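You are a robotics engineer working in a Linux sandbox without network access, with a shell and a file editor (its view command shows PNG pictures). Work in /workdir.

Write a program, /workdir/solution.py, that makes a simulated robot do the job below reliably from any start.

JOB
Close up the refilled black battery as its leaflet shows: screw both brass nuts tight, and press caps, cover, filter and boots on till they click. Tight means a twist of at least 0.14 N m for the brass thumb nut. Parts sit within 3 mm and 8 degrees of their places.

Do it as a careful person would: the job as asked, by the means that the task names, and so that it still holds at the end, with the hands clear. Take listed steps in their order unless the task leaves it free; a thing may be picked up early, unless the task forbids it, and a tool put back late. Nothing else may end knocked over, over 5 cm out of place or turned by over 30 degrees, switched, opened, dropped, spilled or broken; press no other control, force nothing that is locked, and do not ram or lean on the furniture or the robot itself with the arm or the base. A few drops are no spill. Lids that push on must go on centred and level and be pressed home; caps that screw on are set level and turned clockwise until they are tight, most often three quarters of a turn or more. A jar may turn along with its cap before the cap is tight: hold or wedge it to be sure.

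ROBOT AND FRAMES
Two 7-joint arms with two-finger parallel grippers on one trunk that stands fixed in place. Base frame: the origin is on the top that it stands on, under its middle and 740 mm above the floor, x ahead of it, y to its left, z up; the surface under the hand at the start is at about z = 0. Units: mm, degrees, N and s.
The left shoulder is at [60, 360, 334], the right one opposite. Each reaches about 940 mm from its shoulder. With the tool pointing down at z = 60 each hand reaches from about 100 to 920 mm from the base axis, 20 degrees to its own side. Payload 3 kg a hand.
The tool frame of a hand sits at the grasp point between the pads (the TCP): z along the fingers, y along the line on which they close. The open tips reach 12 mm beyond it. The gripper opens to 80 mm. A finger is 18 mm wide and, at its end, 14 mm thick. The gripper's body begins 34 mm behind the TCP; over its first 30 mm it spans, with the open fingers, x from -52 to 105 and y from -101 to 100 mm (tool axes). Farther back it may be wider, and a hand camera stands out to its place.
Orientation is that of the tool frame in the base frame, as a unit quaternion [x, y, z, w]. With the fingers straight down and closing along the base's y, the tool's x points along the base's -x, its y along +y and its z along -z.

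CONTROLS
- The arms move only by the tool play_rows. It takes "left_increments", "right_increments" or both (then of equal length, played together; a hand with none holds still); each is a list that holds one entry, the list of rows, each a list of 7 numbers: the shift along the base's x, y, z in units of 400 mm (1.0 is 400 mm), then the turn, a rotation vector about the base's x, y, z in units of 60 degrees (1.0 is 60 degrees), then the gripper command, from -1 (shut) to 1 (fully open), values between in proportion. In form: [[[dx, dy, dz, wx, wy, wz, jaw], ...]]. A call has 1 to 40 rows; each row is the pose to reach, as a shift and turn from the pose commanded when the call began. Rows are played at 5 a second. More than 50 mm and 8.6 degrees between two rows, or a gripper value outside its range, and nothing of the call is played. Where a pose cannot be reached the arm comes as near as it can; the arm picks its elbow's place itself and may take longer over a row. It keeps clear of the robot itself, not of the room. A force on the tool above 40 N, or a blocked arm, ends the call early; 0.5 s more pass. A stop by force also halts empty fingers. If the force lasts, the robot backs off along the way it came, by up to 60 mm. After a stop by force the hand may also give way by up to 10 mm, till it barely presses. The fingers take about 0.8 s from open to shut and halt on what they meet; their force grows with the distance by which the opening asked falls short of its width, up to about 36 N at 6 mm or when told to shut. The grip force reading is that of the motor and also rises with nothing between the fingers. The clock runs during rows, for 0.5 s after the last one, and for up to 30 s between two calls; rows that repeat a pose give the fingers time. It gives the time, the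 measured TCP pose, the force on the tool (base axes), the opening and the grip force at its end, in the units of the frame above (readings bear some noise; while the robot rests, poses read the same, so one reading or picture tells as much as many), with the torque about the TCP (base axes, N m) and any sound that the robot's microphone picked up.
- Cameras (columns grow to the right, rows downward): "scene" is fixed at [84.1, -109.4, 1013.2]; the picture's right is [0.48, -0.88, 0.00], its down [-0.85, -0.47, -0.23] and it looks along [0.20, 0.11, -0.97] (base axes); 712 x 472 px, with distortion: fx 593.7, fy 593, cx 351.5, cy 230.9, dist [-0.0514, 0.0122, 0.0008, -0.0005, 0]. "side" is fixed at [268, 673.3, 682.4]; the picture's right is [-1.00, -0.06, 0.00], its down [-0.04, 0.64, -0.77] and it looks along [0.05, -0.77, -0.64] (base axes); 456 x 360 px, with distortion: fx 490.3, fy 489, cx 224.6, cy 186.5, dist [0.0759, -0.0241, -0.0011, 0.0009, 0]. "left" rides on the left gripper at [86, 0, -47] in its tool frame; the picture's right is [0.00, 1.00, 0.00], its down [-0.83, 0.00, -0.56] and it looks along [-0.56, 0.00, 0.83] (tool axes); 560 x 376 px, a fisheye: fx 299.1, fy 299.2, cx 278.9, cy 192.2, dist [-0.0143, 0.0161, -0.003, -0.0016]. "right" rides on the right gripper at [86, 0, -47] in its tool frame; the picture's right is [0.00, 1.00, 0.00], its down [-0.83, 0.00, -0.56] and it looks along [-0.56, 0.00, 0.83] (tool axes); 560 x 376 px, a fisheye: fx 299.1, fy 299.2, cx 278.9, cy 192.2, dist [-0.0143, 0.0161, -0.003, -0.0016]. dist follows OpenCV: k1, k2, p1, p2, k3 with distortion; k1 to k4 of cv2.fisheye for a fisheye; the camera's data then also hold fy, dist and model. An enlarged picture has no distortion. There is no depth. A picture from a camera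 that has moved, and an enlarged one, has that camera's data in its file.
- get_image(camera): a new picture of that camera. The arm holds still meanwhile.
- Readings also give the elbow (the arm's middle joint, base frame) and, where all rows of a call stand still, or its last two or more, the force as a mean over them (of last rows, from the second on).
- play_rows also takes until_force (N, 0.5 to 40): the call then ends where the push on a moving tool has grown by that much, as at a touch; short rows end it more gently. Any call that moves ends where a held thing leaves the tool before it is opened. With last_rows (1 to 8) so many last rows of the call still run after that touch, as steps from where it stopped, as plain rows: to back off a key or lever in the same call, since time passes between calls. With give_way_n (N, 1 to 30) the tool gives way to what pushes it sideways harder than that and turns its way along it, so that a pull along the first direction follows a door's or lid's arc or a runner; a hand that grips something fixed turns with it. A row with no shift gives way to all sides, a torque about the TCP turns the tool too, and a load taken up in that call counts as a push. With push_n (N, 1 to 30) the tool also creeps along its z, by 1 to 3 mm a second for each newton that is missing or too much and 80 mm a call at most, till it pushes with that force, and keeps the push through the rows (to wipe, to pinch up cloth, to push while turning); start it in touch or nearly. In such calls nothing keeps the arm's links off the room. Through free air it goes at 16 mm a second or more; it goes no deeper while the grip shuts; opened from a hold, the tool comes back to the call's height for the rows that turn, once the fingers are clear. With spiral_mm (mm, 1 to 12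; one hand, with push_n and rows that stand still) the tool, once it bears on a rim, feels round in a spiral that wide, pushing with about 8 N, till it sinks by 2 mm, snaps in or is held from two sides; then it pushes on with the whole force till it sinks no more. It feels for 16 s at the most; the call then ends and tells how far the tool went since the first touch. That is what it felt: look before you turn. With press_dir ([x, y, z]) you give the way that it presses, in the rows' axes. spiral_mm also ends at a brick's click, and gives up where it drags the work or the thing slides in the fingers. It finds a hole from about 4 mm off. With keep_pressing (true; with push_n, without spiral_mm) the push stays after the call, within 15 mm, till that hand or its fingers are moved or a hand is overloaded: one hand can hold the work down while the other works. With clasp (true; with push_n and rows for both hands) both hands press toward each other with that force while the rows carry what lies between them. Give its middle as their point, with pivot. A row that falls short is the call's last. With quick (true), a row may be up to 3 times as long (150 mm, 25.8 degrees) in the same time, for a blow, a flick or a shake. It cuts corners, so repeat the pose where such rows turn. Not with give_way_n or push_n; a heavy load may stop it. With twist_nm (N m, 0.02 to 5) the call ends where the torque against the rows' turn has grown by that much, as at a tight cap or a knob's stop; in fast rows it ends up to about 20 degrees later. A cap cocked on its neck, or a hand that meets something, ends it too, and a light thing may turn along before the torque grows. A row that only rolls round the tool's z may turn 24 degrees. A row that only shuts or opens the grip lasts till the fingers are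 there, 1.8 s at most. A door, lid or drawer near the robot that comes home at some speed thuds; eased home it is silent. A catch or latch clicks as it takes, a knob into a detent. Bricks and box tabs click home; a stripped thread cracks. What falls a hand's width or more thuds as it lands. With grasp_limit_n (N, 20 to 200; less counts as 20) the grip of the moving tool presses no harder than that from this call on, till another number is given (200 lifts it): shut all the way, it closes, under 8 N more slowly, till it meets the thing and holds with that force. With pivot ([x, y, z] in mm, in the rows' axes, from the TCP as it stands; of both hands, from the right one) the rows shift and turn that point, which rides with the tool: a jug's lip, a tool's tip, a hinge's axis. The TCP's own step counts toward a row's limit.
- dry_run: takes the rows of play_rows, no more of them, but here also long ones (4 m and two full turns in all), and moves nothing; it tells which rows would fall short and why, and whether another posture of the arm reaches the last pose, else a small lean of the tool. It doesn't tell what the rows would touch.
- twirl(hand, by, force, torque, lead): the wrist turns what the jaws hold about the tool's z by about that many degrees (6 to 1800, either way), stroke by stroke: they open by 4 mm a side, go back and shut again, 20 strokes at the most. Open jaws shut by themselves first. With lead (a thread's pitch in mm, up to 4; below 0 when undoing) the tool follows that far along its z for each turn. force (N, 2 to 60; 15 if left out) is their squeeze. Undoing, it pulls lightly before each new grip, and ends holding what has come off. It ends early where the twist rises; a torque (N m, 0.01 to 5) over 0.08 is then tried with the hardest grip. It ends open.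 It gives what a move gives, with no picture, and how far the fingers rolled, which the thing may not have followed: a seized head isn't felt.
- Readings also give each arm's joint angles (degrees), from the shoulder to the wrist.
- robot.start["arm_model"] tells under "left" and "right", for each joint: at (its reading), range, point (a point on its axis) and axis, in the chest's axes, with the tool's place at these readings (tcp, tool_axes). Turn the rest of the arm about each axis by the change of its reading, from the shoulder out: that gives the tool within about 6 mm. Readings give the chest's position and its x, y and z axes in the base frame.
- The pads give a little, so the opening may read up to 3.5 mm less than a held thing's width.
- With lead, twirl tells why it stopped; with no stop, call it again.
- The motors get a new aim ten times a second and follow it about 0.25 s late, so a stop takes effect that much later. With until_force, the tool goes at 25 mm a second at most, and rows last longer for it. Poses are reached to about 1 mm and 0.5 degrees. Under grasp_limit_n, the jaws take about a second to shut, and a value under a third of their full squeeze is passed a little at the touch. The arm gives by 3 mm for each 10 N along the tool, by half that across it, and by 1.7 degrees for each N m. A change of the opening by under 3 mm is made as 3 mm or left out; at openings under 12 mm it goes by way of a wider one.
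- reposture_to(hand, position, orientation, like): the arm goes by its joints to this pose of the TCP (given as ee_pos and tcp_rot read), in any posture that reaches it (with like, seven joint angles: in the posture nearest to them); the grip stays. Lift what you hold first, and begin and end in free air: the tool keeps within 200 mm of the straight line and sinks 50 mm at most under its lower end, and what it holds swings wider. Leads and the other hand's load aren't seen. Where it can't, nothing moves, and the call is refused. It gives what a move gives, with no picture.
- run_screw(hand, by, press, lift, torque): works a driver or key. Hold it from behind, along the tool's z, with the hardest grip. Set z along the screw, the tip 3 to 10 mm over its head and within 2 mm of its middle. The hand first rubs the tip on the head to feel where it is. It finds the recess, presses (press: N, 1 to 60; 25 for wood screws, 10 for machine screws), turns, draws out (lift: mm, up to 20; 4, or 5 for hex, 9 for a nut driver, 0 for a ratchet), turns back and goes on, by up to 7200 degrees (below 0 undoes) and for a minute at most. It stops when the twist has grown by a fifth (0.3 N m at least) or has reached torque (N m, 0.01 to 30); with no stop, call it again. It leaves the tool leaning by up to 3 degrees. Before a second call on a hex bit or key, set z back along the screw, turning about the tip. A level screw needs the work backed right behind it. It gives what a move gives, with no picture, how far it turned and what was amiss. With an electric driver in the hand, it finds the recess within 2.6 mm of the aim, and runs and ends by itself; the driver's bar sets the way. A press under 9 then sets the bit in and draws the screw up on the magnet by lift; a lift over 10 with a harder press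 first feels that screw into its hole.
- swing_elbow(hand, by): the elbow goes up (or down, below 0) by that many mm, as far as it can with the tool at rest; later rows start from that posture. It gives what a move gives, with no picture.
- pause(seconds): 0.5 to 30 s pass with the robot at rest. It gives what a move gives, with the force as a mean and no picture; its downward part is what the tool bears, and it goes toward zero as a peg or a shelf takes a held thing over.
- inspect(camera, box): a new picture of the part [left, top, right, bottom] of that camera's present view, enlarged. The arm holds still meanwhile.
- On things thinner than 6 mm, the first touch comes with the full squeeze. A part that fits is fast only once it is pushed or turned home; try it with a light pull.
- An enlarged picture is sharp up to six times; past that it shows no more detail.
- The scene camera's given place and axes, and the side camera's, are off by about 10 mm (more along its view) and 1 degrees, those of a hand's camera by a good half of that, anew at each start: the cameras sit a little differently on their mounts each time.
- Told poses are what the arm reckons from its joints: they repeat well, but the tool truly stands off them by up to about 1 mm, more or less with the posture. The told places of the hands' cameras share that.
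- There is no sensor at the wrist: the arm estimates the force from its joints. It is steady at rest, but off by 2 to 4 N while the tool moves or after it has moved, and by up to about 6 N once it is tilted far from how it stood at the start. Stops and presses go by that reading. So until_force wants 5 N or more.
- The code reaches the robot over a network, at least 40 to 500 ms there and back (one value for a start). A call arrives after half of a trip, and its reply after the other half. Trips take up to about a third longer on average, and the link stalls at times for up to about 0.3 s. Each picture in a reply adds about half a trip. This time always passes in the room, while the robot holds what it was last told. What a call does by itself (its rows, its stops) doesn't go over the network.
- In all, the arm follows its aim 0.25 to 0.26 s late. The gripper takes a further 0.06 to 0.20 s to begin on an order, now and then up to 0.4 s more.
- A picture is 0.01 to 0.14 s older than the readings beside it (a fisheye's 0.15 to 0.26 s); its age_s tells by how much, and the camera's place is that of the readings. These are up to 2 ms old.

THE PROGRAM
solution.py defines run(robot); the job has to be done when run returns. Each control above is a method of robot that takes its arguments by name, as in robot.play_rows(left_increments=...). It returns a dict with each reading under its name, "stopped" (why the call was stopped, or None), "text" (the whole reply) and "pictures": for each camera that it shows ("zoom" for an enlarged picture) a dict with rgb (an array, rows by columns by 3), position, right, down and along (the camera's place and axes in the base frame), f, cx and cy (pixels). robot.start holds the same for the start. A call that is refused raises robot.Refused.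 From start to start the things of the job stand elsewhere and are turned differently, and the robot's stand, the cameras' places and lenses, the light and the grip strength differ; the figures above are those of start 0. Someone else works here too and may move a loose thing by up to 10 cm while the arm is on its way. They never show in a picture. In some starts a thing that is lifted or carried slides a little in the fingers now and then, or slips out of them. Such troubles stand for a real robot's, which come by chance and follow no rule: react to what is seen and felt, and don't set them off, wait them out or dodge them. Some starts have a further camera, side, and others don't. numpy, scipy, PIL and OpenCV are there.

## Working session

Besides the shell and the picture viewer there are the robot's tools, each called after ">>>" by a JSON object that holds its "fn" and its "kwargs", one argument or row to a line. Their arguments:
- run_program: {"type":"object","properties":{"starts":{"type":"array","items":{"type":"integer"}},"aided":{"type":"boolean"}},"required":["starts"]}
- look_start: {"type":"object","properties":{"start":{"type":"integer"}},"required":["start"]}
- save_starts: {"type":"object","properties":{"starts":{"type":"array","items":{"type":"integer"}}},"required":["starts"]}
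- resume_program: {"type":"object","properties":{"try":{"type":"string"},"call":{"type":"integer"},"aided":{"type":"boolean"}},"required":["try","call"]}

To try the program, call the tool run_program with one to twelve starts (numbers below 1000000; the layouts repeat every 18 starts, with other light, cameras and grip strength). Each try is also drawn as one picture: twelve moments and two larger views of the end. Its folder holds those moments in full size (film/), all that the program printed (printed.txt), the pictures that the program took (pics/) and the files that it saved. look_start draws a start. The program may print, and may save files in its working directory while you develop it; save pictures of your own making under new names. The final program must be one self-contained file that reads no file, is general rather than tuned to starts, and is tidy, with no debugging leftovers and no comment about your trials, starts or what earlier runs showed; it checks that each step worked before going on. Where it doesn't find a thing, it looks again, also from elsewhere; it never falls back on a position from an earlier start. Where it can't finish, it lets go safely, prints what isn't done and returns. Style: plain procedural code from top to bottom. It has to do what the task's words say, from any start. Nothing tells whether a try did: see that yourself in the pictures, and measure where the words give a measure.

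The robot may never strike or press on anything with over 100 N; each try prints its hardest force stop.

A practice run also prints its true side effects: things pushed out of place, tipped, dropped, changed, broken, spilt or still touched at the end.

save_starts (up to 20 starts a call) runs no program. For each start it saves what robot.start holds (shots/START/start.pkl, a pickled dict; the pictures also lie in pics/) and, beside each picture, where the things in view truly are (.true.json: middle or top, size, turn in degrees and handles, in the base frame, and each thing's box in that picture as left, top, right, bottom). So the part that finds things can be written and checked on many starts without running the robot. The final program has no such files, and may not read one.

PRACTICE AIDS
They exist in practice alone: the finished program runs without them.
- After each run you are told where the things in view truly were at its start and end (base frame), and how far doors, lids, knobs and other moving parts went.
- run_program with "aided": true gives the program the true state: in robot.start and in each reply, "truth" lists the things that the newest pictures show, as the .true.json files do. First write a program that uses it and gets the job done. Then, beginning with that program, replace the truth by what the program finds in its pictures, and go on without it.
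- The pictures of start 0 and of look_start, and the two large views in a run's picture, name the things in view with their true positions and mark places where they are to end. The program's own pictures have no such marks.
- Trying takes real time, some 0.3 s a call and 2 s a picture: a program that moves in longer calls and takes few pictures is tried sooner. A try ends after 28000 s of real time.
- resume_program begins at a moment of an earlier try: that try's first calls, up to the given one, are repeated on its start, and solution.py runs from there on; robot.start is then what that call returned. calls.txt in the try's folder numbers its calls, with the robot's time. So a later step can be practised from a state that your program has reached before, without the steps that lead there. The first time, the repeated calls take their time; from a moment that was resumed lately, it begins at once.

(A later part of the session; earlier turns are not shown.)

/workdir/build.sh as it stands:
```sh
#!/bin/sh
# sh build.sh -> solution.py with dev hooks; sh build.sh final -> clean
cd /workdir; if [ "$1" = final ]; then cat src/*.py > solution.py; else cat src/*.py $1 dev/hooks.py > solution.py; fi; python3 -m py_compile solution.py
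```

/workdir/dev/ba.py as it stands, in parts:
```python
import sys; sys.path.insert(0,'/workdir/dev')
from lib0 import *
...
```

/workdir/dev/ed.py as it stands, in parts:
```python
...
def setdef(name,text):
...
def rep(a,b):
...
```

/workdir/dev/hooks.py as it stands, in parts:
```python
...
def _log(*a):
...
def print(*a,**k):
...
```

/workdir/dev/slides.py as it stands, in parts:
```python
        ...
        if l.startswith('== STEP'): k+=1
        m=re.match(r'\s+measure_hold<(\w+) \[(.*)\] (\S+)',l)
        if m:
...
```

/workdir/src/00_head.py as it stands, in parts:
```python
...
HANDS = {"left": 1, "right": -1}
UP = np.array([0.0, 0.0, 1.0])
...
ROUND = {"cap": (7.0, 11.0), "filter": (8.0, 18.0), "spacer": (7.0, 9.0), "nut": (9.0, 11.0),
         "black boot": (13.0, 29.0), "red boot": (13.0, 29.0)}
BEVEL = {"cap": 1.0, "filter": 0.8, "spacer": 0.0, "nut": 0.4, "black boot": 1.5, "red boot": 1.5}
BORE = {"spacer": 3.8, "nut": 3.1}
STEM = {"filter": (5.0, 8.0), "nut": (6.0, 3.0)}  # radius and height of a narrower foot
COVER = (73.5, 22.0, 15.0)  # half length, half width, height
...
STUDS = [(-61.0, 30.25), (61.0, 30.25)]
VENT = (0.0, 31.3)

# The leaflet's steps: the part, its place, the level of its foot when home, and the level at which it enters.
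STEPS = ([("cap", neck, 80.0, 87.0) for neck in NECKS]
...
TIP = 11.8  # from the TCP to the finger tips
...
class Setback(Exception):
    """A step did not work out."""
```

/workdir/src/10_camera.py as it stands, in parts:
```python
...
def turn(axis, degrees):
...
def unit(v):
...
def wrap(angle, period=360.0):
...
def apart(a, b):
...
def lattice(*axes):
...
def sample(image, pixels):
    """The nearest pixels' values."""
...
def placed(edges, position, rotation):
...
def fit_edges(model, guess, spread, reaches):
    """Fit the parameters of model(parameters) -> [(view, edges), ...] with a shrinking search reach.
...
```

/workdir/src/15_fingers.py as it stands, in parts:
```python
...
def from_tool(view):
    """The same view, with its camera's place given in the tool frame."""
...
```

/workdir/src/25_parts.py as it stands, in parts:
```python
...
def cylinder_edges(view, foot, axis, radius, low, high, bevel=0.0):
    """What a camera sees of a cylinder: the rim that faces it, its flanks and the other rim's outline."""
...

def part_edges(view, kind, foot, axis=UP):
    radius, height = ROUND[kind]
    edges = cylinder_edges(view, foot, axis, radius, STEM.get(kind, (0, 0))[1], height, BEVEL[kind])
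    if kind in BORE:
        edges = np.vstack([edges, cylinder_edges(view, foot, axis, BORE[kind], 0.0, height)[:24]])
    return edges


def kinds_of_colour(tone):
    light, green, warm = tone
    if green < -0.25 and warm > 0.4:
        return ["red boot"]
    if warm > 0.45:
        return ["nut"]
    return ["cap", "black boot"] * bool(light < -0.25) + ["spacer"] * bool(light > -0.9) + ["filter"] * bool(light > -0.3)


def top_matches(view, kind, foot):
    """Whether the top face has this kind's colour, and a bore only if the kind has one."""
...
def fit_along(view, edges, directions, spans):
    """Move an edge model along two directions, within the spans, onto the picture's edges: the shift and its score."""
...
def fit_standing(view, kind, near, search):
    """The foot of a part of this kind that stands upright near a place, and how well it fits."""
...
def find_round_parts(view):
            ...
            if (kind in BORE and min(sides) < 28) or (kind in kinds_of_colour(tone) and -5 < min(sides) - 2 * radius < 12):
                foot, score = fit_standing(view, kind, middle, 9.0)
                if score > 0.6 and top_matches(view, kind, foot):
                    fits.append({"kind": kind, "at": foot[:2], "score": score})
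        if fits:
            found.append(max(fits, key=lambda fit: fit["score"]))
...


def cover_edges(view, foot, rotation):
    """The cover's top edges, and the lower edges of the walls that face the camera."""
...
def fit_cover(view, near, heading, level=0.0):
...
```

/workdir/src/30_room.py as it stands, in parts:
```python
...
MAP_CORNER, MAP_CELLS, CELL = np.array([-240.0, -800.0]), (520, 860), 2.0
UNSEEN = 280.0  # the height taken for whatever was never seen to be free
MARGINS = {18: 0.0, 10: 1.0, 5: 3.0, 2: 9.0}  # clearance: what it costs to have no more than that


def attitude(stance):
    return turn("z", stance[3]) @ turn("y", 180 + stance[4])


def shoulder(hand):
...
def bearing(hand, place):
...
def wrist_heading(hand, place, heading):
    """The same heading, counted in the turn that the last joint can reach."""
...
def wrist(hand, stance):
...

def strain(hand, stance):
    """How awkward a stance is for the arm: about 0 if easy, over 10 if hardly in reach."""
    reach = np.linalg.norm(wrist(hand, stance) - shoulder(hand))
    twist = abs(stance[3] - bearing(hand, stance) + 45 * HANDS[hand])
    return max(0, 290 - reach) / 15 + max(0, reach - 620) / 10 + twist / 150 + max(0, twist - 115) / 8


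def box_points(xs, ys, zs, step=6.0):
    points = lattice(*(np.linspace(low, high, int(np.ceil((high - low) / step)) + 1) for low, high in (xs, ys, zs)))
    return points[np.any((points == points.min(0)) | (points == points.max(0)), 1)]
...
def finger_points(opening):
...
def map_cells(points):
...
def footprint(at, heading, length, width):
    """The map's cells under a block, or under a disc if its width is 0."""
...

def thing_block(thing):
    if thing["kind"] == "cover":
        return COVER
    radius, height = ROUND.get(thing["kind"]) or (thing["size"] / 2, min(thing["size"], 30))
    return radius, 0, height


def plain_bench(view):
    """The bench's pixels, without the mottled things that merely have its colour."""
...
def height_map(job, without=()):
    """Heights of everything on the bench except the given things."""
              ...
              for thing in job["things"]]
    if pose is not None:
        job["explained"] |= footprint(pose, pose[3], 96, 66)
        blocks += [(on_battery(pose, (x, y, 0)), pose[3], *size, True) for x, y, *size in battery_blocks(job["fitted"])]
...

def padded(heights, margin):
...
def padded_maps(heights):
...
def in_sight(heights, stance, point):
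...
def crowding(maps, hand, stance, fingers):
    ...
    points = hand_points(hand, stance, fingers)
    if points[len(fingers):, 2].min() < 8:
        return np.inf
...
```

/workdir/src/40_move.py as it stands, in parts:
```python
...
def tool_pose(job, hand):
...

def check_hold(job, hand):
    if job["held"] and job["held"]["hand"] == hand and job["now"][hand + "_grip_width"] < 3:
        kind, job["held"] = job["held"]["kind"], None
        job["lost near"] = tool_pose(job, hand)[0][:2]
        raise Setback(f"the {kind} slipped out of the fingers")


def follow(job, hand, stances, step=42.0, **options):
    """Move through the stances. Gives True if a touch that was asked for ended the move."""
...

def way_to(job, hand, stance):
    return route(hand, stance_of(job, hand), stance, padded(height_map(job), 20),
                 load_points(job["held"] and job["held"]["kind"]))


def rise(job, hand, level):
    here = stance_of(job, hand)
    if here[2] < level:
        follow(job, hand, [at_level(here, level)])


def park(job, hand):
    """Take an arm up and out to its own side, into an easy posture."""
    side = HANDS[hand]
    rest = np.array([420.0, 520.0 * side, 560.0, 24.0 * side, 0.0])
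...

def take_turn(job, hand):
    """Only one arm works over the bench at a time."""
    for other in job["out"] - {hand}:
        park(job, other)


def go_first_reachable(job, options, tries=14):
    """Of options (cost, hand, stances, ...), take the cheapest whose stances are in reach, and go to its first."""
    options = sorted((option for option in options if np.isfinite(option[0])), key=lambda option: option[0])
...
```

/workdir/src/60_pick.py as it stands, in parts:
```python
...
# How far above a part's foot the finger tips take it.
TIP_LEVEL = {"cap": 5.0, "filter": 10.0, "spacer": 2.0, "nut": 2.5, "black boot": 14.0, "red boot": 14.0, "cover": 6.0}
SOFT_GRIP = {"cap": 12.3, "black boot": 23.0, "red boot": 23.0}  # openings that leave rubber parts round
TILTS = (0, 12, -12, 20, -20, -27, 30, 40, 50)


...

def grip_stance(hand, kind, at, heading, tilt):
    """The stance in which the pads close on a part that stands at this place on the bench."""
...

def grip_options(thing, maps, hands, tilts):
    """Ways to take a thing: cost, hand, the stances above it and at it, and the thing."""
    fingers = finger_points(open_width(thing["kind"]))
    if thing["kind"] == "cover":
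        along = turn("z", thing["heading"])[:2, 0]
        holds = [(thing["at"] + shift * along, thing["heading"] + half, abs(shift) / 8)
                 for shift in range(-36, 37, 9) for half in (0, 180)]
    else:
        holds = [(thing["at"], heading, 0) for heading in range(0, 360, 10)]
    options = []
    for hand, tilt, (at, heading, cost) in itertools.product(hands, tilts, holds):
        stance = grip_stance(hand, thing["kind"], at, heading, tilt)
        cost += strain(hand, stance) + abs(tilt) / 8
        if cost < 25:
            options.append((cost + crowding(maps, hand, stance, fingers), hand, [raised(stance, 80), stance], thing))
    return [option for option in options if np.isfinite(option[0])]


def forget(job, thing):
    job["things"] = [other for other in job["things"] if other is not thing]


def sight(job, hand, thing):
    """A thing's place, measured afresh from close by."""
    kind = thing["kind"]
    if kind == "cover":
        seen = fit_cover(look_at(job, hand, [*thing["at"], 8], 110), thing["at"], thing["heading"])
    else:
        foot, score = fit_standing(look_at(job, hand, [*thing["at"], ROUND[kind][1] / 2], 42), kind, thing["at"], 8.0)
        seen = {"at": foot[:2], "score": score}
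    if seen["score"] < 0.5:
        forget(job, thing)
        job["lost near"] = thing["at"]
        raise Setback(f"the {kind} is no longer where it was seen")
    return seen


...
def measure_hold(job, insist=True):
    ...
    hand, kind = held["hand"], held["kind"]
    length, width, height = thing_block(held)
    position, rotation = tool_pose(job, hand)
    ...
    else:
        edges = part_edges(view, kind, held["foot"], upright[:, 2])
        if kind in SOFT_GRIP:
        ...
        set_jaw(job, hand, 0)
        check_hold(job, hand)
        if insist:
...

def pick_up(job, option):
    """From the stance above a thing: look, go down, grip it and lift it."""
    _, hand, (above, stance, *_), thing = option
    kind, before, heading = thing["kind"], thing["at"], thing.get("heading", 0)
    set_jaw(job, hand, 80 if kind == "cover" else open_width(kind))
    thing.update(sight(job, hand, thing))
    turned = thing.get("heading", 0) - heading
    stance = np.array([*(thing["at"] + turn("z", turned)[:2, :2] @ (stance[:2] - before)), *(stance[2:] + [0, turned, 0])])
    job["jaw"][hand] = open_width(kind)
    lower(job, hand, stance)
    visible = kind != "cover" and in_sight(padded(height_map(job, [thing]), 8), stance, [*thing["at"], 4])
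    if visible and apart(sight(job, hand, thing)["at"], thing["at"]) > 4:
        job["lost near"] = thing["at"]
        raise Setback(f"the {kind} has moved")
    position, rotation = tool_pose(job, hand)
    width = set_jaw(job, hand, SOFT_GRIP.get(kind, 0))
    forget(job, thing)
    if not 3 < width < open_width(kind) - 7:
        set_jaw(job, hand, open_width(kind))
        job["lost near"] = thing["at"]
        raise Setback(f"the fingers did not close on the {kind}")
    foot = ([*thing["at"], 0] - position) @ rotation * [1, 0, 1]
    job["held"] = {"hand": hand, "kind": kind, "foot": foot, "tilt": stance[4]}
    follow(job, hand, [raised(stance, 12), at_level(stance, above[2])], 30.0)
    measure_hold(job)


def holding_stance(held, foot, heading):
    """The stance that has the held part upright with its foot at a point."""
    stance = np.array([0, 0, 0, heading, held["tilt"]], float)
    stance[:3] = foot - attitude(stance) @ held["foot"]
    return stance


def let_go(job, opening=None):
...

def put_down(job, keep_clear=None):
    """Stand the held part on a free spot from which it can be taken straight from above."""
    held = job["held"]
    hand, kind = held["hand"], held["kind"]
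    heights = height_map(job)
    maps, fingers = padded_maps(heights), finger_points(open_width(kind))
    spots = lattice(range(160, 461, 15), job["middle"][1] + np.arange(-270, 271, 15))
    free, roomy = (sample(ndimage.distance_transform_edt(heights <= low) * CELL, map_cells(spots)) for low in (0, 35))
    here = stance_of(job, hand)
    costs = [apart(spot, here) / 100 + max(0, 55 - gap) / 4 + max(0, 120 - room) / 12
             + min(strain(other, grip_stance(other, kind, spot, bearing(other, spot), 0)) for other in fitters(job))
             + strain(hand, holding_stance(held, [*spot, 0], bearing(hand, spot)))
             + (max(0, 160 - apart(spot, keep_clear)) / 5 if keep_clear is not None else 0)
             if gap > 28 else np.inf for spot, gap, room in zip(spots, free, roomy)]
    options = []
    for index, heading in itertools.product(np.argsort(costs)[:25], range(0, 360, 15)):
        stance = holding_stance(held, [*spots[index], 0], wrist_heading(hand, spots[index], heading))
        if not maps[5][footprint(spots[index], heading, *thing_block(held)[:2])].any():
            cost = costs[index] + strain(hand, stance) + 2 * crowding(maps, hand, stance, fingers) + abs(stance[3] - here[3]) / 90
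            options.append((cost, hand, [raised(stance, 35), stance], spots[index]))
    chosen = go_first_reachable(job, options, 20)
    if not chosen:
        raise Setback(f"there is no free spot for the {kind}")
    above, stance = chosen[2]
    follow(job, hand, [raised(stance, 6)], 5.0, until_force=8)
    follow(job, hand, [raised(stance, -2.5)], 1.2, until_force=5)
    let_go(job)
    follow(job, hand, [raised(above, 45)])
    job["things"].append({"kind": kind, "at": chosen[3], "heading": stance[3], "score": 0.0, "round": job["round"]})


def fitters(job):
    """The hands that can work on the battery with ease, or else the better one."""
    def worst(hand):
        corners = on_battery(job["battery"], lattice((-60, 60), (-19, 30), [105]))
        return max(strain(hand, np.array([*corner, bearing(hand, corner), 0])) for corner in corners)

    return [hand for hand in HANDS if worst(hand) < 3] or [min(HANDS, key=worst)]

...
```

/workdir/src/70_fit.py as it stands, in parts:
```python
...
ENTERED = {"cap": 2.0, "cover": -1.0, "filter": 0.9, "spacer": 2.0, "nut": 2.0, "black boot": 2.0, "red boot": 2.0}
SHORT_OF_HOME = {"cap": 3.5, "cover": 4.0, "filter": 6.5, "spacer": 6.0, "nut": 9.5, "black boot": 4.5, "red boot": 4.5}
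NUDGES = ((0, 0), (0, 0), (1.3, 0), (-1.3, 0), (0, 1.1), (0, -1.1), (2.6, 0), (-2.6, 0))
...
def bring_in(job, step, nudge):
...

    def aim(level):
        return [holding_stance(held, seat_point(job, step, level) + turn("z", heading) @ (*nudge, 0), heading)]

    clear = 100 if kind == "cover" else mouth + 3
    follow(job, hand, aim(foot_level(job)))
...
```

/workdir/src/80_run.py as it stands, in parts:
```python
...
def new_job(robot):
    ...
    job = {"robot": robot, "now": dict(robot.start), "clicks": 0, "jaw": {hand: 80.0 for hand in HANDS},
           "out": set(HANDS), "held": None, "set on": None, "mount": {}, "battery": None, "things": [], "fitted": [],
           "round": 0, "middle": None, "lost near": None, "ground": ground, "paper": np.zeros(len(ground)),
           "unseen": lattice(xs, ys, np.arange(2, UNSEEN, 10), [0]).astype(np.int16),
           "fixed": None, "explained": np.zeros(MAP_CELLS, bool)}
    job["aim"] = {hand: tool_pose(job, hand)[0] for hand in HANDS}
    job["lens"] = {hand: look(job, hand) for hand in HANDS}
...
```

```bash
cd /workdir && cp -r src /tmp/src_bak2 && cat > /tmp/e.py <<'EOF'
import sys; sys.path.insert(0,'/workdir/dev')
from ed import *
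# ---- room
rep('''MARGINS = {18: 0.0, 10: 1.0, 5: 3.0, 2: 9.0}  # clearance: what it costs to have no more than that
''','''MARGINS = {18: 0.0, 10: 1.0, 5: 3.0, 2: 9.0}  # clearance: what it costs to have no more than that

# The trunk and the arms' feet as upright blocks: x, y, half length, half width (0 if round), top.
ROBOT = [(0, 0, 50, 0, 45), (-25, 0, 50, 24, 118), (-30, 0, 20, 8, 600)] + [
    block for y in (360, -360) for block in ((55, y, 90, 0, 135), (-15, y, 75, 94, 70), (60, y, 76, 0, 600))]
''')
setdef('strain','''
def strain(hand, stance):
    """How awkward a stance is for the arm: about 0 if easy, over 25 if out of reach."""
    near = apart(stance[:3] - 207 * attitude(stance)[:, 2], shoulder(hand))
    far = np.linalg.norm(wrist(hand, stance) - shoulder(hand))
    twist = abs(stance[3] - bearing(hand, stance) + 45 * HANDS[hand])
    return (np.interp(near, (235, 262, 360), (30, 6, 0)) + np.interp(far, (620, 700, 725), (0, 6, 30))
            + twist / 150 + max(0, twist - 125) / 8)
''')
rep('''    if pose is not None:
        job["explained"]''','''    blocks += [((x, y), 0, *size, True) for x, y, *size in ROBOT]
    if pose is not None:
        job["explained"]''')
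rep('''"fixed": None, "explained": np.zeros(MAP_CELLS, bool)}
''','''"fixed": None, "explained": footprint((-120, 0), 0, 120, 800)}
    for x, y, length, width, _ in ROBOT:
        job["explained"] |= footprint((x, y), 0, length + 28, width and width + 28)
''')
setdef('thing_block','''
def thing_block(thing):
    """Half length, half width (0 if round) and height of a thing as it rests."""
    if thing["kind"] == "cover":
        return COVER
    radius, height = ROUND.get(thing["kind"]) or (thing["size"] / 2, min(thing["size"], 30))
    return (height / 2, radius, 2 * radius) if thing.get("lean") == 90 else (radius, 0, height)
''')
rep('''if points[len(fingers):, 2].min() < 8:''','''if points[len(fingers):, 2].min() < 4.5:''')
# ---- moving
setdef('check_hold','''
def check_hold(job, hand):
    empty = job["now"][hand + "_grip_width"] < 3 or job["now"][hand + "_grip_force"] < 0.4
    if empty and job["held"] and job["held"]["hand"] == hand:
        kind, job["held"] = job["held"]["kind"], None
        job["lost near"] = tool_pose(job, hand)[0][:2]
        raise Setback(f"the {kind} slipped out of the fingers")
''')
setdef('way_to','''
def way_to(job, hand, stance):
    heights = height_map(job)
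    return route(hand, stance_of(job, hand), stance, padded(heights * (heights <= UNSEEN), 20),
                 load_points(job["held"] and job["held"]["kind"]))
''')
setdef('rise','''
def rise(job, hand, level):
    """Go straight up to a level, or as near to it as is in reach."""
    here = stance_of(job, hand)
    for z in np.arange(level, here[2], -20):
        if in_reach(job, hand, [at_level(here, z)]):
            follow(job, hand, [at_level(here, z)])
            break
''')
setdef('park','''
def take_posture(job, hand, position, joints):
    """Lead the hand out into free air on its own side, and bring the arm into a known posture."""
    side, here = HANDS[hand], stance_of(job, hand)
    exits = ([440, 400 * side, 400, 15 * side, 0], [360, 0, 380, here[3], 0], [360, 0, 380, *here[3:]], at_level(here, 300))
    for stance in exits if hand in job["out"] else ():
        way = way_to(job, hand, np.array(stance, float))
        if in_reach(job, hand, way):
            follow(job, hand, way)
            break
    command(job, "reposture_to", hand=hand, position=[position[0], side * position[1], position[2]], like=joints,
            orientation=Rotation.from_matrix(attitude([0, 0, 0, 15 * side, 0])).as_quat().tolist())


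def park(job, hand):
    """Take an arm up and away, with the narrow side of its shoulder toward the other arm."""
    take_posture(job, hand, (506, 480, 706), [-95, 0, 80, 60, 0, 120, 0])
    job["out"].discard(hand)


def limber(job, hand):
    """Bring an arm into an easy posture for work."""
    take_posture(job, hand, (440, 400, 400), [-6, -32, 0, 140, 0, 72, 9])
    job["out"].add(hand)
''')
setdef('take_turn','''
def take_turn(job, hand):
    """Only one arm works over the bench at a time."""
    for other in job["out"] - {hand}:
        park(job, other)
    if hand not in job["out"]:
        limber(job, hand)
''')
setdef('go_first_reachable','''
def go_first_reachable(job, options, tries=24):
    """Of options (cost, hand, stances, ...), take the cheapest whose stances are in reach, and go to its first."""
    options = sorted((option for option in options if np.isfinite(option[0])), key=lambda option: option[0])[:400]
    failed, limbered = [], set(HANDS) - job["out"]

    def doubt(option):
        likeness = [np.linalg.norm((option[2][-1] - other[2][-1]) / [60, 60, 60, 30, 15])
                    for other in failed if other[1] == option[1]]
        return option[0] + 3 * (option[1] not in job["out"]) + 5 * np.sum(np.exp(-np.square(likeness)))

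    while options and len(failed) < tries:
        option = options.pop(int(np.argmin([doubt(option) for option in options])))
        _, hand, stances, *_ = option
        take_turn(job, hand)
        way = way_to(job, hand, stances[0])
        if in_reach(job, hand, way + stances[1:]):
            follow(job, hand, way)
            return option
        failed.append(option)
        if hand not in limbered and (len(failed) > 5 or not options):
            limber(job, hand)
            limbered.add(hand)
            options, failed = options + failed, []
    return None
''')
# ---- fallen parts
setdef('part_edges','''
def part_edges(view, kind, foot, axis=UP):
    radius, height = ROUND[kind]
    edges = cylinder_edges(view, foot, axis, radius, STEM.get(kind, (0, 0))[1], height, BEVEL[kind])
    facing = unit(view["eye"] - foot) @ axis
    if kind in BORE and abs(facing) > 0.3:
        edges = np.vstack([edges, cylinder_edges(view, foot, axis, BORE[kind], 0.0, height)[:24]])
    if kind in STEM and facing < 0.2:
        edges = np.vstack([edges, cylinder_edges(view, foot, axis, STEM[kind][0], 0.0, STEM[kind][1])[24 * (facing > 0):]])
    return edges


def resting(thing):
    """The foot and the axis of a round part that stands (lean 0), lies (90) or stands on its head (180)."""
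    axis = turn("z", thing.get("heading", 0)) @ turn("y", -thing.get("lean", 0)) @ UP
    middle = np.array([*thing["at"], thing.get("level", 0) + thing_block(thing)[2] / 2])
    return middle - ROUND[thing["kind"]][1] / 2 * axis, axis
''')
setdef('fit_standing','''
def fit_resting(view, thing, search):
    """The round part, moved to where the picture shows it, with the score of the fit."""
    shift, score = fit_along(view, part_edges(view, thing["kind"], *resting(thing)), np.eye(3)[:2], (search, search))
    thing = {**thing, "at": thing["at"] + shift[:2], "score": score}
    if thing.get("lean") == 90:
        edges = part_edges(view, thing["kind"], *resting(thing)) - [*thing["at"], 0, 0, 0, 0]
        values, score = fit_edges(lambda v: [(view, placed(edges, [*v[:2], 0], turn("z", v[2])))], [*thing["at"], 0], 10.0, (7, 4))
        thing.update(at=values[:2], heading=thing["heading"] + values[2], score=score)
    return thing
''')
rep('''                foot, score = fit_standing(view, kind, middle, 9.0)
                if score > 0.6 and top_matches(view, kind, foot):
                    fits.append({"kind": kind, "at": foot[:2], "score": score})
''','''                fit = fit_resting(view, {"kind": kind, "at": np.array(middle)}, 9.0)
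                if fit["score"] > 0.6 and top_matches(view, kind, resting(fit)[0]):
                    fits.append(fit)
''')
setdef('sight','''
def sight(job, hand, thing):
    """A thing's place, measured afresh from close by."""
    kind, middle = thing["kind"], [*thing["at"], thing.get("level", 0) + thing_block(thing)[2] / 2]
    if kind == "cover":
        seen = fit_cover(look_at(job, hand, middle, 110), thing["at"], thing["heading"])
    else:
        seen = fit_resting(look_at(job, hand, middle, 42), thing, 8.0)
    if seen["score"] < 0.5:
        forget(job, thing)
        job["lost near"] = thing["at"]
        raise Setback(f"the {kind} is no longer where it was seen")
    return seen
''')
rep('''TIP_LEVEL = {"cap": 5.0,''','''TIP_LEVEL = {"cap": 2.8,''')
rep('''TILTS = (0, 12, -12, 20, -20, -27, 30, 40, 50)
''','''TILTS = (0, 10, -10, 20, -18, -26, 30, 40, 50)
''')
setdef('grip_stance','''
def below_tcp(tilt):
    """How far the finger tips' lowest corner is below the TCP."""
    return TIP * np.cos(np.radians(tilt)) + 8 * abs(np.sin(np.radians(tilt)))


def grip_stance(hand, thing, at, heading, tilt):
    """The stance in which the pads close on a thing at this place. A lying part is taken toward its top."""
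    kind, lean = thing["kind"], thing.get("lean", 0)
    z = (TIP_LEVEL[kind] if lean == 0 else min(TIP_LEVEL[kind] / 2, 4) + 0.7) + below_tcp(tilt)
    ahead = np.interp(abs(tilt), (0, 25, 50), (0, 1.0, 3.0)) * np.sign(tilt)
    if lean == 90 and tips_up(thing, heading, tilt):
        ahead = ROUND[kind][1] / 2 - TIP_LEVEL[kind] - 9.5
    x, y, _ = [at[0], at[1], 0] + turn("z", heading) @ (ahead, 0, 0)
    return np.array([x, y, z + thing.get("level", 0), wrist_heading(hand, at, heading), tilt])


def upright_tilt(thing, heading, tilt):
    """The tilt of the hand at which a thing gripped like this would be upright."""
    lean = thing.get("lean", 0)
    return tilt + (-lean if lean == 90 and abs(wrap(heading - thing["heading"])) > 90 else lean)


def tips_up(thing, heading, tilt):
    """Whether a fallen part, gripped like this, comes a quarter turn nearer to upright as the hand tilts all the way."""
    return tilt == min(TILTS) and upright_tilt(thing, heading, tilt) > max(TILTS)
''')
setdef('grip_options','''
def grip_options(thing, maps, hands, tilts):
    """Ways to take a thing: cost, hand, the stances above it and at it, and the thing."""
    fingers = finger_points(open_width(thing["kind"]))
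    if thing["kind"] == "cover":
        along = turn("z", thing["heading"])[:2, 0]
        holds = [(thing["at"] + shift * along, thing["heading"] + half, abs(shift) / 8)
                 for shift in range(-36, 37, 9) for half in (0, 180)]
    elif thing.get("lean") == 90:
        holds = [(thing["at"], thing["heading"] + half + skew, abs(skew) / 2) for half in (0, 180) for skew in (0, -12, 12)]
    else:
        holds = [(thing["at"], heading, 0) for heading in range(0, 360, 6)]
    options = []
    for hand, tilt, (at, heading, cost) in itertools.product(hands, tilts, holds):
        stance = grip_stance(hand, thing, at, heading, tilt)
        cost += strain(hand, stance) + abs(tilt) / 8
        if cost < 30:
            cost += crowding(maps, hand, stance, fingers) - 15 * tips_up(thing, heading, tilt)
            options.append((cost, hand, [raised(stance, 70), stance], thing))
    return [option for option in options if np.isfinite(option[0])]
''')
setdef('measure_hold','''
def measure_hold(job):
    """See that the part is upright in the fingers, and how far it has slid in them."""
    held = job["held"]
    hand, kind = held["hand"], held["kind"]
    length, width, height = thing_block(held)
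    position, rotation = tool_pose(job, hand)
    upright = attitude([0, 0, 0, 0, held["tilt"]]).T
    view = from_tool(look_at(job, hand, position + rotation @ held["foot"] + height / 2 * UP, length + 17))
    if kind == "cover":
        edges = cover_edges(view, held["foot"], upright)
    else:
        edges = part_edges(view, kind, held["foot"], upright[:, 2])
        if kind in SOFT_GRIP:
            edges[:, [1, 4]] *= min(1, (job["now"][hand + "_grip_width"] + 0.3) / (2 * length))
    shift, score = fit_along(view, edges, upright.T[1:], (1.0, 7.0))
    if score < 0.4:
        raise Setback(f"the {kind} sits askew in the fingers")
    held["foot"] = held["foot"] + shift * [1, 0, 1]
''')
setdef('pick_up','''
def pick_up(job, option):
    """From the stance above a thing: look, go down, grip it and lift it."""
    _, hand, (above, stance, *_), thing = option
    kind, before, heading = thing["kind"], thing["at"], thing.get("heading", 0)
    set_jaw(job, hand, 80 if kind == "cover" else open_width(kind))
    heights = padded(height_map(job, [thing]), 5)
    if in_sight(heights, above, [*before, thing.get("level", 0) + 4]):
        thing.update(sight(job, hand, thing))
    turned = thing.get("heading", 0) - heading
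    stance = np.array([*(thing["at"] + turn("z", turned)[:2, :2] @ (stance[:2] - before)), *(stance[2:] + [0, turned, 0])])
    job["jaw"][hand] = open_width(kind)
    lower(job, hand, stance)
    visible = kind != "cover" and stance[4] >= 0 and in_sight(heights, stance, [*thing["at"], 4])
    if visible and apart(sight(job, hand, thing)["at"], thing["at"]) > 4:
        job["lost near"] = thing["at"]
        raise Setback(f"the {kind} has moved")
    position, rotation = tool_pose(job, hand)
    width = set_jaw(job, hand, SOFT_GRIP.get(kind, 0))
    forget(job, thing)
    if not 3 < width < open_width(kind) - 7 or job["now"][hand + "_grip_force"] < 0.4:
        set_jaw(job, hand, open_width(kind))
        job["lost near"] = thing["at"]
        raise Setback(f"the fingers did not close on the {kind}")
    foot = [*thing["at"], 0] if kind == "cover" else resting(thing)[0]
    job["held"] = {"hand": hand, "kind": kind, "foot": (foot - position) @ rotation * [1, 0, 1],
                   "tilt": upright_tilt(thing, *stance[3:]), "release": max(TILTS) if tips_up(thing, *stance[3:]) else stance[4]}
    follow(job, hand, [raised(stance, 12), at_level(stance, above[2])], 30.0)
''')
setdef('holding_stance','''
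def holding_stance(held, foot, heading):
    """The stance for letting go of the held part with its foot at a point."""
    stance = np.array([0, 0, 0, heading, held["release"]], float)
    stance[:3] = foot - attitude(stance) @ held["foot"]
    return stance
''')
setdef('put_down','''
def put_down(job, keep_clear=None):
    """Leave the held part on a free spot from which it can be taken straight from above. Gives the spot."""
    held = job["held"]
    hand, kind = held["hand"], held["kind"]
    length, width, height = thing_block(held)
    lean = np.radians(held["tilt"] - held["release"])
    level = length * abs(np.sin(lean)) + max(0, -height * np.cos(lean))
    heights = height_map(job)
    maps, fingers = padded_maps(heights), finger_points(open_width(kind))
    spots = lattice(range(160, 461, 15), job["middle"][1] + np.arange(-270, 271, 15))
    free, roomy = (sample(ndimage.distance_transform_edt(heights <= low) * CELL, map_cells(spots)) for low in (0, 35))
    here, takers = stance_of(job, hand), fitters(job)
    costs = [apart(spot, here) / 100 + max(0, 55 - gap) / 4 + max(0, 120 - room) / 12
             + min(strain(other, np.array([*spot, 20, bearing(other, spot), 0])) for other in takers)
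             + strain(hand, np.array([*spot, 20, bearing(hand, spot), 0])) / 2
             + (max(0, 160 - apart(spot, keep_clear)) / 5 if keep_clear is not None else 0)
             if gap > 28 else np.inf for spot, gap, room in zip(spots, free, roomy)]
    options = []
    for index, heading in itertools.product(np.argsort(costs)[:80:2], range(0, 360, 15)):
        stance = holding_stance(held, [*spots[index], level], wrist_heading(hand, spots[index], heading))
        stance[2] = max(stance[2], below_tcp(stance[4]) + 2)
        if not maps[5][footprint(spots[index], heading, length, width)].any():
            cost = costs[index] + strain(hand, stance) + 2 * crowding(maps, hand, stance, fingers) + abs(stance[3] - here[3]) / 90
            options.append((cost, hand, [raised(stance, 35), stance], spots[index]))
    chosen = go_first_reachable(job, options, 40)
    if not chosen:
        raise Setback(f"there is no free spot for the {kind}")
    _, _, (above, stance), spot = chosen
    follow(job, hand, [raised(stance, 8)], 5.0, until_force=8)
    follow(job, hand, [stance], 0.8, until_force=6)
    let_go(job)
    rise(job, hand, above[2] + 45)
    job["tipped"] = stance[3]
    if not lean:
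        job["things"].append({"kind": kind, "at": spot, "heading": stance[3], "score": 0.0, "round": job["round"]})
    return spot
''')
rep('''"held": None, "set on": None,''','''"held": None, "set on": None, "tipped": 0.0,''')
# ---- fitting
rep('''    def aim(level):
        return [holding_stance(held, seat_point(job, step, level) + turn("z", heading) @ (*nudge, 0), heading)]
''','''    def aim(level):
        stance = holding_stance(held, seat_point(job, step, level) + turn("z", heading) @ (*nudge, 0), heading)
        return [at_level(stance, max(stance[2], job["battery"][2] + RIBS + 1.3 + TIP))]
''')
rep('''VENT = (0.0, 31.3)
''','''VENT = (0.0, 31.3)
RIBS = 84.0  # the level of the ribs beside the necks
''')
rep('SHORT_OF_HOME = {"cap": 3.5,','SHORT_OF_HOME = {"cap": 4.5,')
EOF
python3 /tmp/e.py && cat > dev/x5.py <<'EOF'
NAMES={'rubber valve cap':'cap','white vent filter':'filter','terminal spacer':'spacer','brass thumb nut':'nut','black terminal boot':'black boot','red terminal boot':'red boot'}
def run(robot):
    job=new_job(robot); get_bearings(job)
    for kind in ROUND:
        things=loose(job,kind); seq=[]
        try:
            for k in range(4):
                opts=[]
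                for t in things:
                    if t.get('lean',0)==0: t['lean']=180
                    opts+=[o for o in grip_options(t,padded_maps(height_map(job,[t])),HANDS,TILTS if k else [min(TILTS)])]
                if k==0 and kind=='filter' or seq and seq[-1]<30 and kind=='filter': opts=[(o[0],o[1],[o[2][0],raised(o[2][1],5)],o[3]) for o in opts]
                ch=go_first_reachable(job,opts)
                if not ch: print(kind,'no option'); break
                pick_up(job,ch); spot=put_down(job); job['round']+=1
                look_down(job,spot+np.random.uniform(-60,60,2),420); hand=list(job['out'])[0]
                T=min((t for t in job['robot'].truth if NAMES.get(t['name'])==kind),key=lambda t:apart(t['centre'],spot))
                at=np.array(T['centre'][:2]); seq.append(T['tilt'])
                def examine(): return look_at(job,hand,[*at,8],45)
                view=examine(); lean=int(round(T['tilt']/90)*90)
                fits=[fit_resting(view,{'kind':kind,'at':at,'lean':lean,'heading':job['tipped']+d,'round':job['round']},3.0) for d in ((0,-20,20,-40,40,-60,60) if lean==90 else (0,))]
                t=max(fits,key=lambda f:f['score']); _log('  tumbled',kind,T['tilt'],'off',round(apart(at,spot)),'dh',round(wrap(t['heading']-job['tipped'])),round(t['score'],2))
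                job['things']=[o for o in job['things'] if apart(o['at'],at)>16]+[t]; things=[t]
        except (Setback,robot.Refused) as e:
            print(kind,e)
            try: recover(job)
            except Setback as e: print(e)
        print(kind,seq)
EOF
sh build.sh dev/x5.py
```

```text
(no output)
```

>>> {"fn": "run_program", "kwargs": {
  "starts": [6,12,32],
  "aided": true
}}

```text
start 6: the program crashed; ended at 373 s after 234 calls; force stops 0; side effects: none; picture: runs/018_start6/film.png
truly, at the start (base frame, mm): refilled battery middle [323.0, 9.0, 58.0], turned 94.0 degrees; terminal spacer middle [220.0, 103.0, 5.0], turned -75.0 degrees; terminal spacer middle [414.0, 48.0, 5.0], turned -156.0 degrees; rubber valve cap middle [185.0, -53.0, 6.0], turned -152.0 degrees; rubber valve cap middle [258.0, 188.0, 6.0], turned -165.0 degrees; rubber valve cap middle [414.0, -19.0, 6.0], turned -170.0 degrees; rubber valve cap middle [349.0, -125.0, 6.0], turned 113.0 degrees; rubber valve cap middle [260.0, 229.0, 6.0], turned -25.0 degrees; rubber valve cap middle [226.0, 184.0, 6.0], turned 84.0 degrees; long valve cover middle [405.0, 200.0, 7.0], turned -98.0 degrees; white vent filter middle [146.0, -130.0, 9.0], turned -132.0 degrees; brass thumb nut middle [462.0, 88.0, 6.0], turned -145.0 degrees; brass thumb nut middle [235.0, -168.0, 6.0], turned 104.0 degrees; red terminal boot middle [171.0, -4.0, 15.0], turned 0.0 degrees; black terminal boot middle [226.0, -28.0, 15.0], turned 165.0 degrees; leaflet middle [609.0, -69.0, 133.0], turned -84.0 degrees
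truly, at the end (base frame, mm): 
cap [180, 90, 0, 90]
filter the filter is no longer where it was seen
filter []
Traceback (most recent call last):
  File "solution.py", line 1670, in run
    try: _run(_R(robot))
         ~~~~^^^^^^^^^^^
  File "solution.py", line 1602, in run
    T=min((t for t in job['robot'].truth if NAMES.get(t['name'])==kind),key=lambda t:apart(t['centre'],spot))
ValueError: min() iterable argument is empty

start 12: the program ran to its end; ended at 642 s after 351 calls; force stops 0; side effects: none; picture: runs/018_start12/film.png
truly, at the start (base frame, mm): refilled battery middle [296.0, -20.0, 58.0], turned -92.0 degrees; terminal spacer middle [218.0, 36.0, 5.0], turned -63.0 degrees; terminal spacer middle [244.0, -139.0, 5.0], turned -81.0 degrees; rubber valve cap middle [371.0, 47.0, 6.0], turned 111.0 degrees; rubber valve cap middle [464.0, -15.0, 6.0], turned 165.0 degrees; rubber valve cap middle [214.0, -55.0, 6.0], turned -36.0 degrees; rubber valve cap middle [445.0, 79.0, 6.0], turned -21.0 degrees; rubber valve cap middle [311.0, 268.0, 6.0], turned -144.0 degrees; rubber valve cap middle [213.0, 261.0, 6.0], turned -29.0 degrees; long valve cover middle [294.0, 168.0, 7.0], turned -135.0 degrees; white vent filter middle [446.0, -203.0, 9.0], turned 153.0 degrees; brass thumb nut middle [372.0, -10.0, 6.0], turned -65.0 degrees; brass thumb nut middle [426.0, -22.0, 6.0], turned 35.0 degrees; red terminal boot middle [412.0, 162.0, 15.0], turned 41.0 degrees; black terminal boot middle [182.0, 139.0, 15.0], turned 38.0 degrees; leaflet middle [600.0, -103.0, 133.0], turned -94.0 degrees
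truly, at the end (base frame, mm): refilled battery middle [296.0, -20.0, 58.0], turned -92.0 degrees; terminal spacer middle [218.0, 36.0, 5.0], turned -63.0 degrees; terminal spacer middle [244.0, -139.0, 5.0], turned -81.0 degrees; rubber valve cap middle [371.0, 47.0, 6.0], turned 111.0 degrees; rubber valve cap middle [464.0, -15.0, 6.0], turned 165.0 degrees; rubber valve cap middle [214.0, -55.0, 6.0], turned -36.0 degrees; rubber valve cap middle [169.0, 205.0, 7.0], turned -90.0 degrees; rubber valve cap middle [311.0, 268.0, 6.0], turned -144.0 degrees; rubber valve cap middle [213.0, 261.0, 6.0], turned -29.0 degrees; long valve cover middle [294.0, 168.0, 7.0], turned -135.0 degrees; white vent filter middle [446.0, -203.0, 9.0], turned 153.0 degrees; brass thumb nut middle [372.0, -10.0, 6.0], turned -65.0 degrees; brass thumb nut middle [426.0, -22.0, 6.0], turned 35.0 degrees; red terminal boot middle [321.0, 133.0, 13.0], turned 134.0 degrees; black terminal boot middle [161.0, 132.0, 15.0], turned -18.0 degrees; steel knurled nut middle [287.0, 468.0, 138.0], turned -78.0 degrees
cap the cap slipped out of the fingers
cap [90, 90, 180]
filter the filter is no longer where it was seen
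filter []
spacer stopped in row 18 (right hand): the arm was blocked; the commanded pose is now the measured one
spacer []
nut the nut is no longer where it was seen
nut []
black boot [90, 180, 90, 0]
red boot the red boot slipped out of the fingers
red boot [90, 180]

start 32: the program crashed; ended at 368 s after 205 calls; force stops 0; side effects: none; picture: runs/018_start32/film.png
truly, at the start (base frame, mm): refilled battery middle [298.0, -20.0, 58.0], turned -90.0 degrees; terminal spacer middle [219.0, 86.0, 5.0], turned 131.0 degrees; terminal spacer middle [399.0, -194.0, 5.0], turned -58.0 degrees; rubber valve cap middle [269.0, 164.0, 6.0], turned 148.0 degrees; rubber valve cap middle [236.0, 239.0, 6.0], turned -2.0 degrees; rubber valve cap middle [408.0, 25.0, 6.0], turned 53.0 degrees; rubber valve cap middle [218.0, 131.0, 6.0], turned -122.0 degrees; rubber valve cap middle [249.0, -143.0, 6.0], turned -48.0 degrees; rubber valve cap middle [435.0, 171.0, 6.0], turned 19.0 degrees; long valve cover middle [365.0, 205.0, 7.0], turned 77.0 degrees; white vent filter middle [168.0, -90.0, 9.0], turned 133.0 degrees; brass thumb nut middle [385.0, 99.0, 6.0], turned -145.0 degrees; brass thumb nut middle [189.0, -175.0, 6.0], turned 137.0 degrees; red terminal boot middle [295.0, -180.0, 15.0], turned 78.0 degrees; black terminal boot middle [418.0, -137.0, 15.0], turned -4.0 degrees; leaflet middle [602.0, -21.0, 133.0], turned -89.0 degrees
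truly, at the end (base frame, mm): 
cap [180, 90, 90, 90]
filter the filter is no longer where it was seen
filter []
Traceback (most recent call last):
  File "solution.py", line 1670, in run
    try: _run(_R(robot))
         ~~~~^^^^^^^^^^^
  File "solution.py", line 1602, in run
    T=min((t for t in job['robot'].truth if NAMES.get(t['name'])==kind),key=lambda t:apart(t['centre'],spot))
ValueError: min() iterable argument is empty
```

```bash
cd /workdir && ls src dev && wc -l src/*.py && cat build.sh
```

```text
dev:
ba.py
c1.py
c2.py
c3.py
c4.py
c5.py
c6.py
c7.py
c8.py
c9.py
e1.py
e2.py
e3.py
e4.py
e5.py
e6.py
ed.py
geo.py
h1.py
h2.py
he0.npy
he0b.npy
hooks.py
jm.py
kin.py
lib0.py
lib1.py
load.py
mounts.pkl
rv.py
s1.py
s2.py
s3.py
s4.py
s5.py
s6.py
s7.py
s8.py
slides.py
v3.py
v4.py
views0.pkl
views1.pkl
views10.pkl
views11.pkl
views2.pkl
views3.pkl
views4.pkl
views5.pkl
views6.pkl
views7.pkl
views8.pkl
views9.pkl
x1.py
x2.py
x3.py
x4.py
x5.py

src:
00_head.py
10_camera.py
15_fingers.py
20_battery.py
25_parts.py
30_room.py
40_move.py
50_look.py
60_pick.py
70_fit.py
80_run.py
   44 src/00_head.py
  163 src/10_camera.py
   30 src/15_fingers.py
   82 src/20_battery.py
  182 src/25_parts.py
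  192 src/30_room.py
  196 src/40_move.py
  127 src/50_look.py
  267 src/60_pick.py
  215 src/70_fit.py
   87 src/80_run.py
 1585 total
#!/bin/sh
# sh build.sh -> solution.py with dev hooks; sh build.sh final -> clean
cd /workdir; if [ "$1" = final ]; then cat src/*.py > solution.py; else cat src/*.py $1 dev/hooks.py > solution.py; fi; python3 -m py_compile solution.py
```

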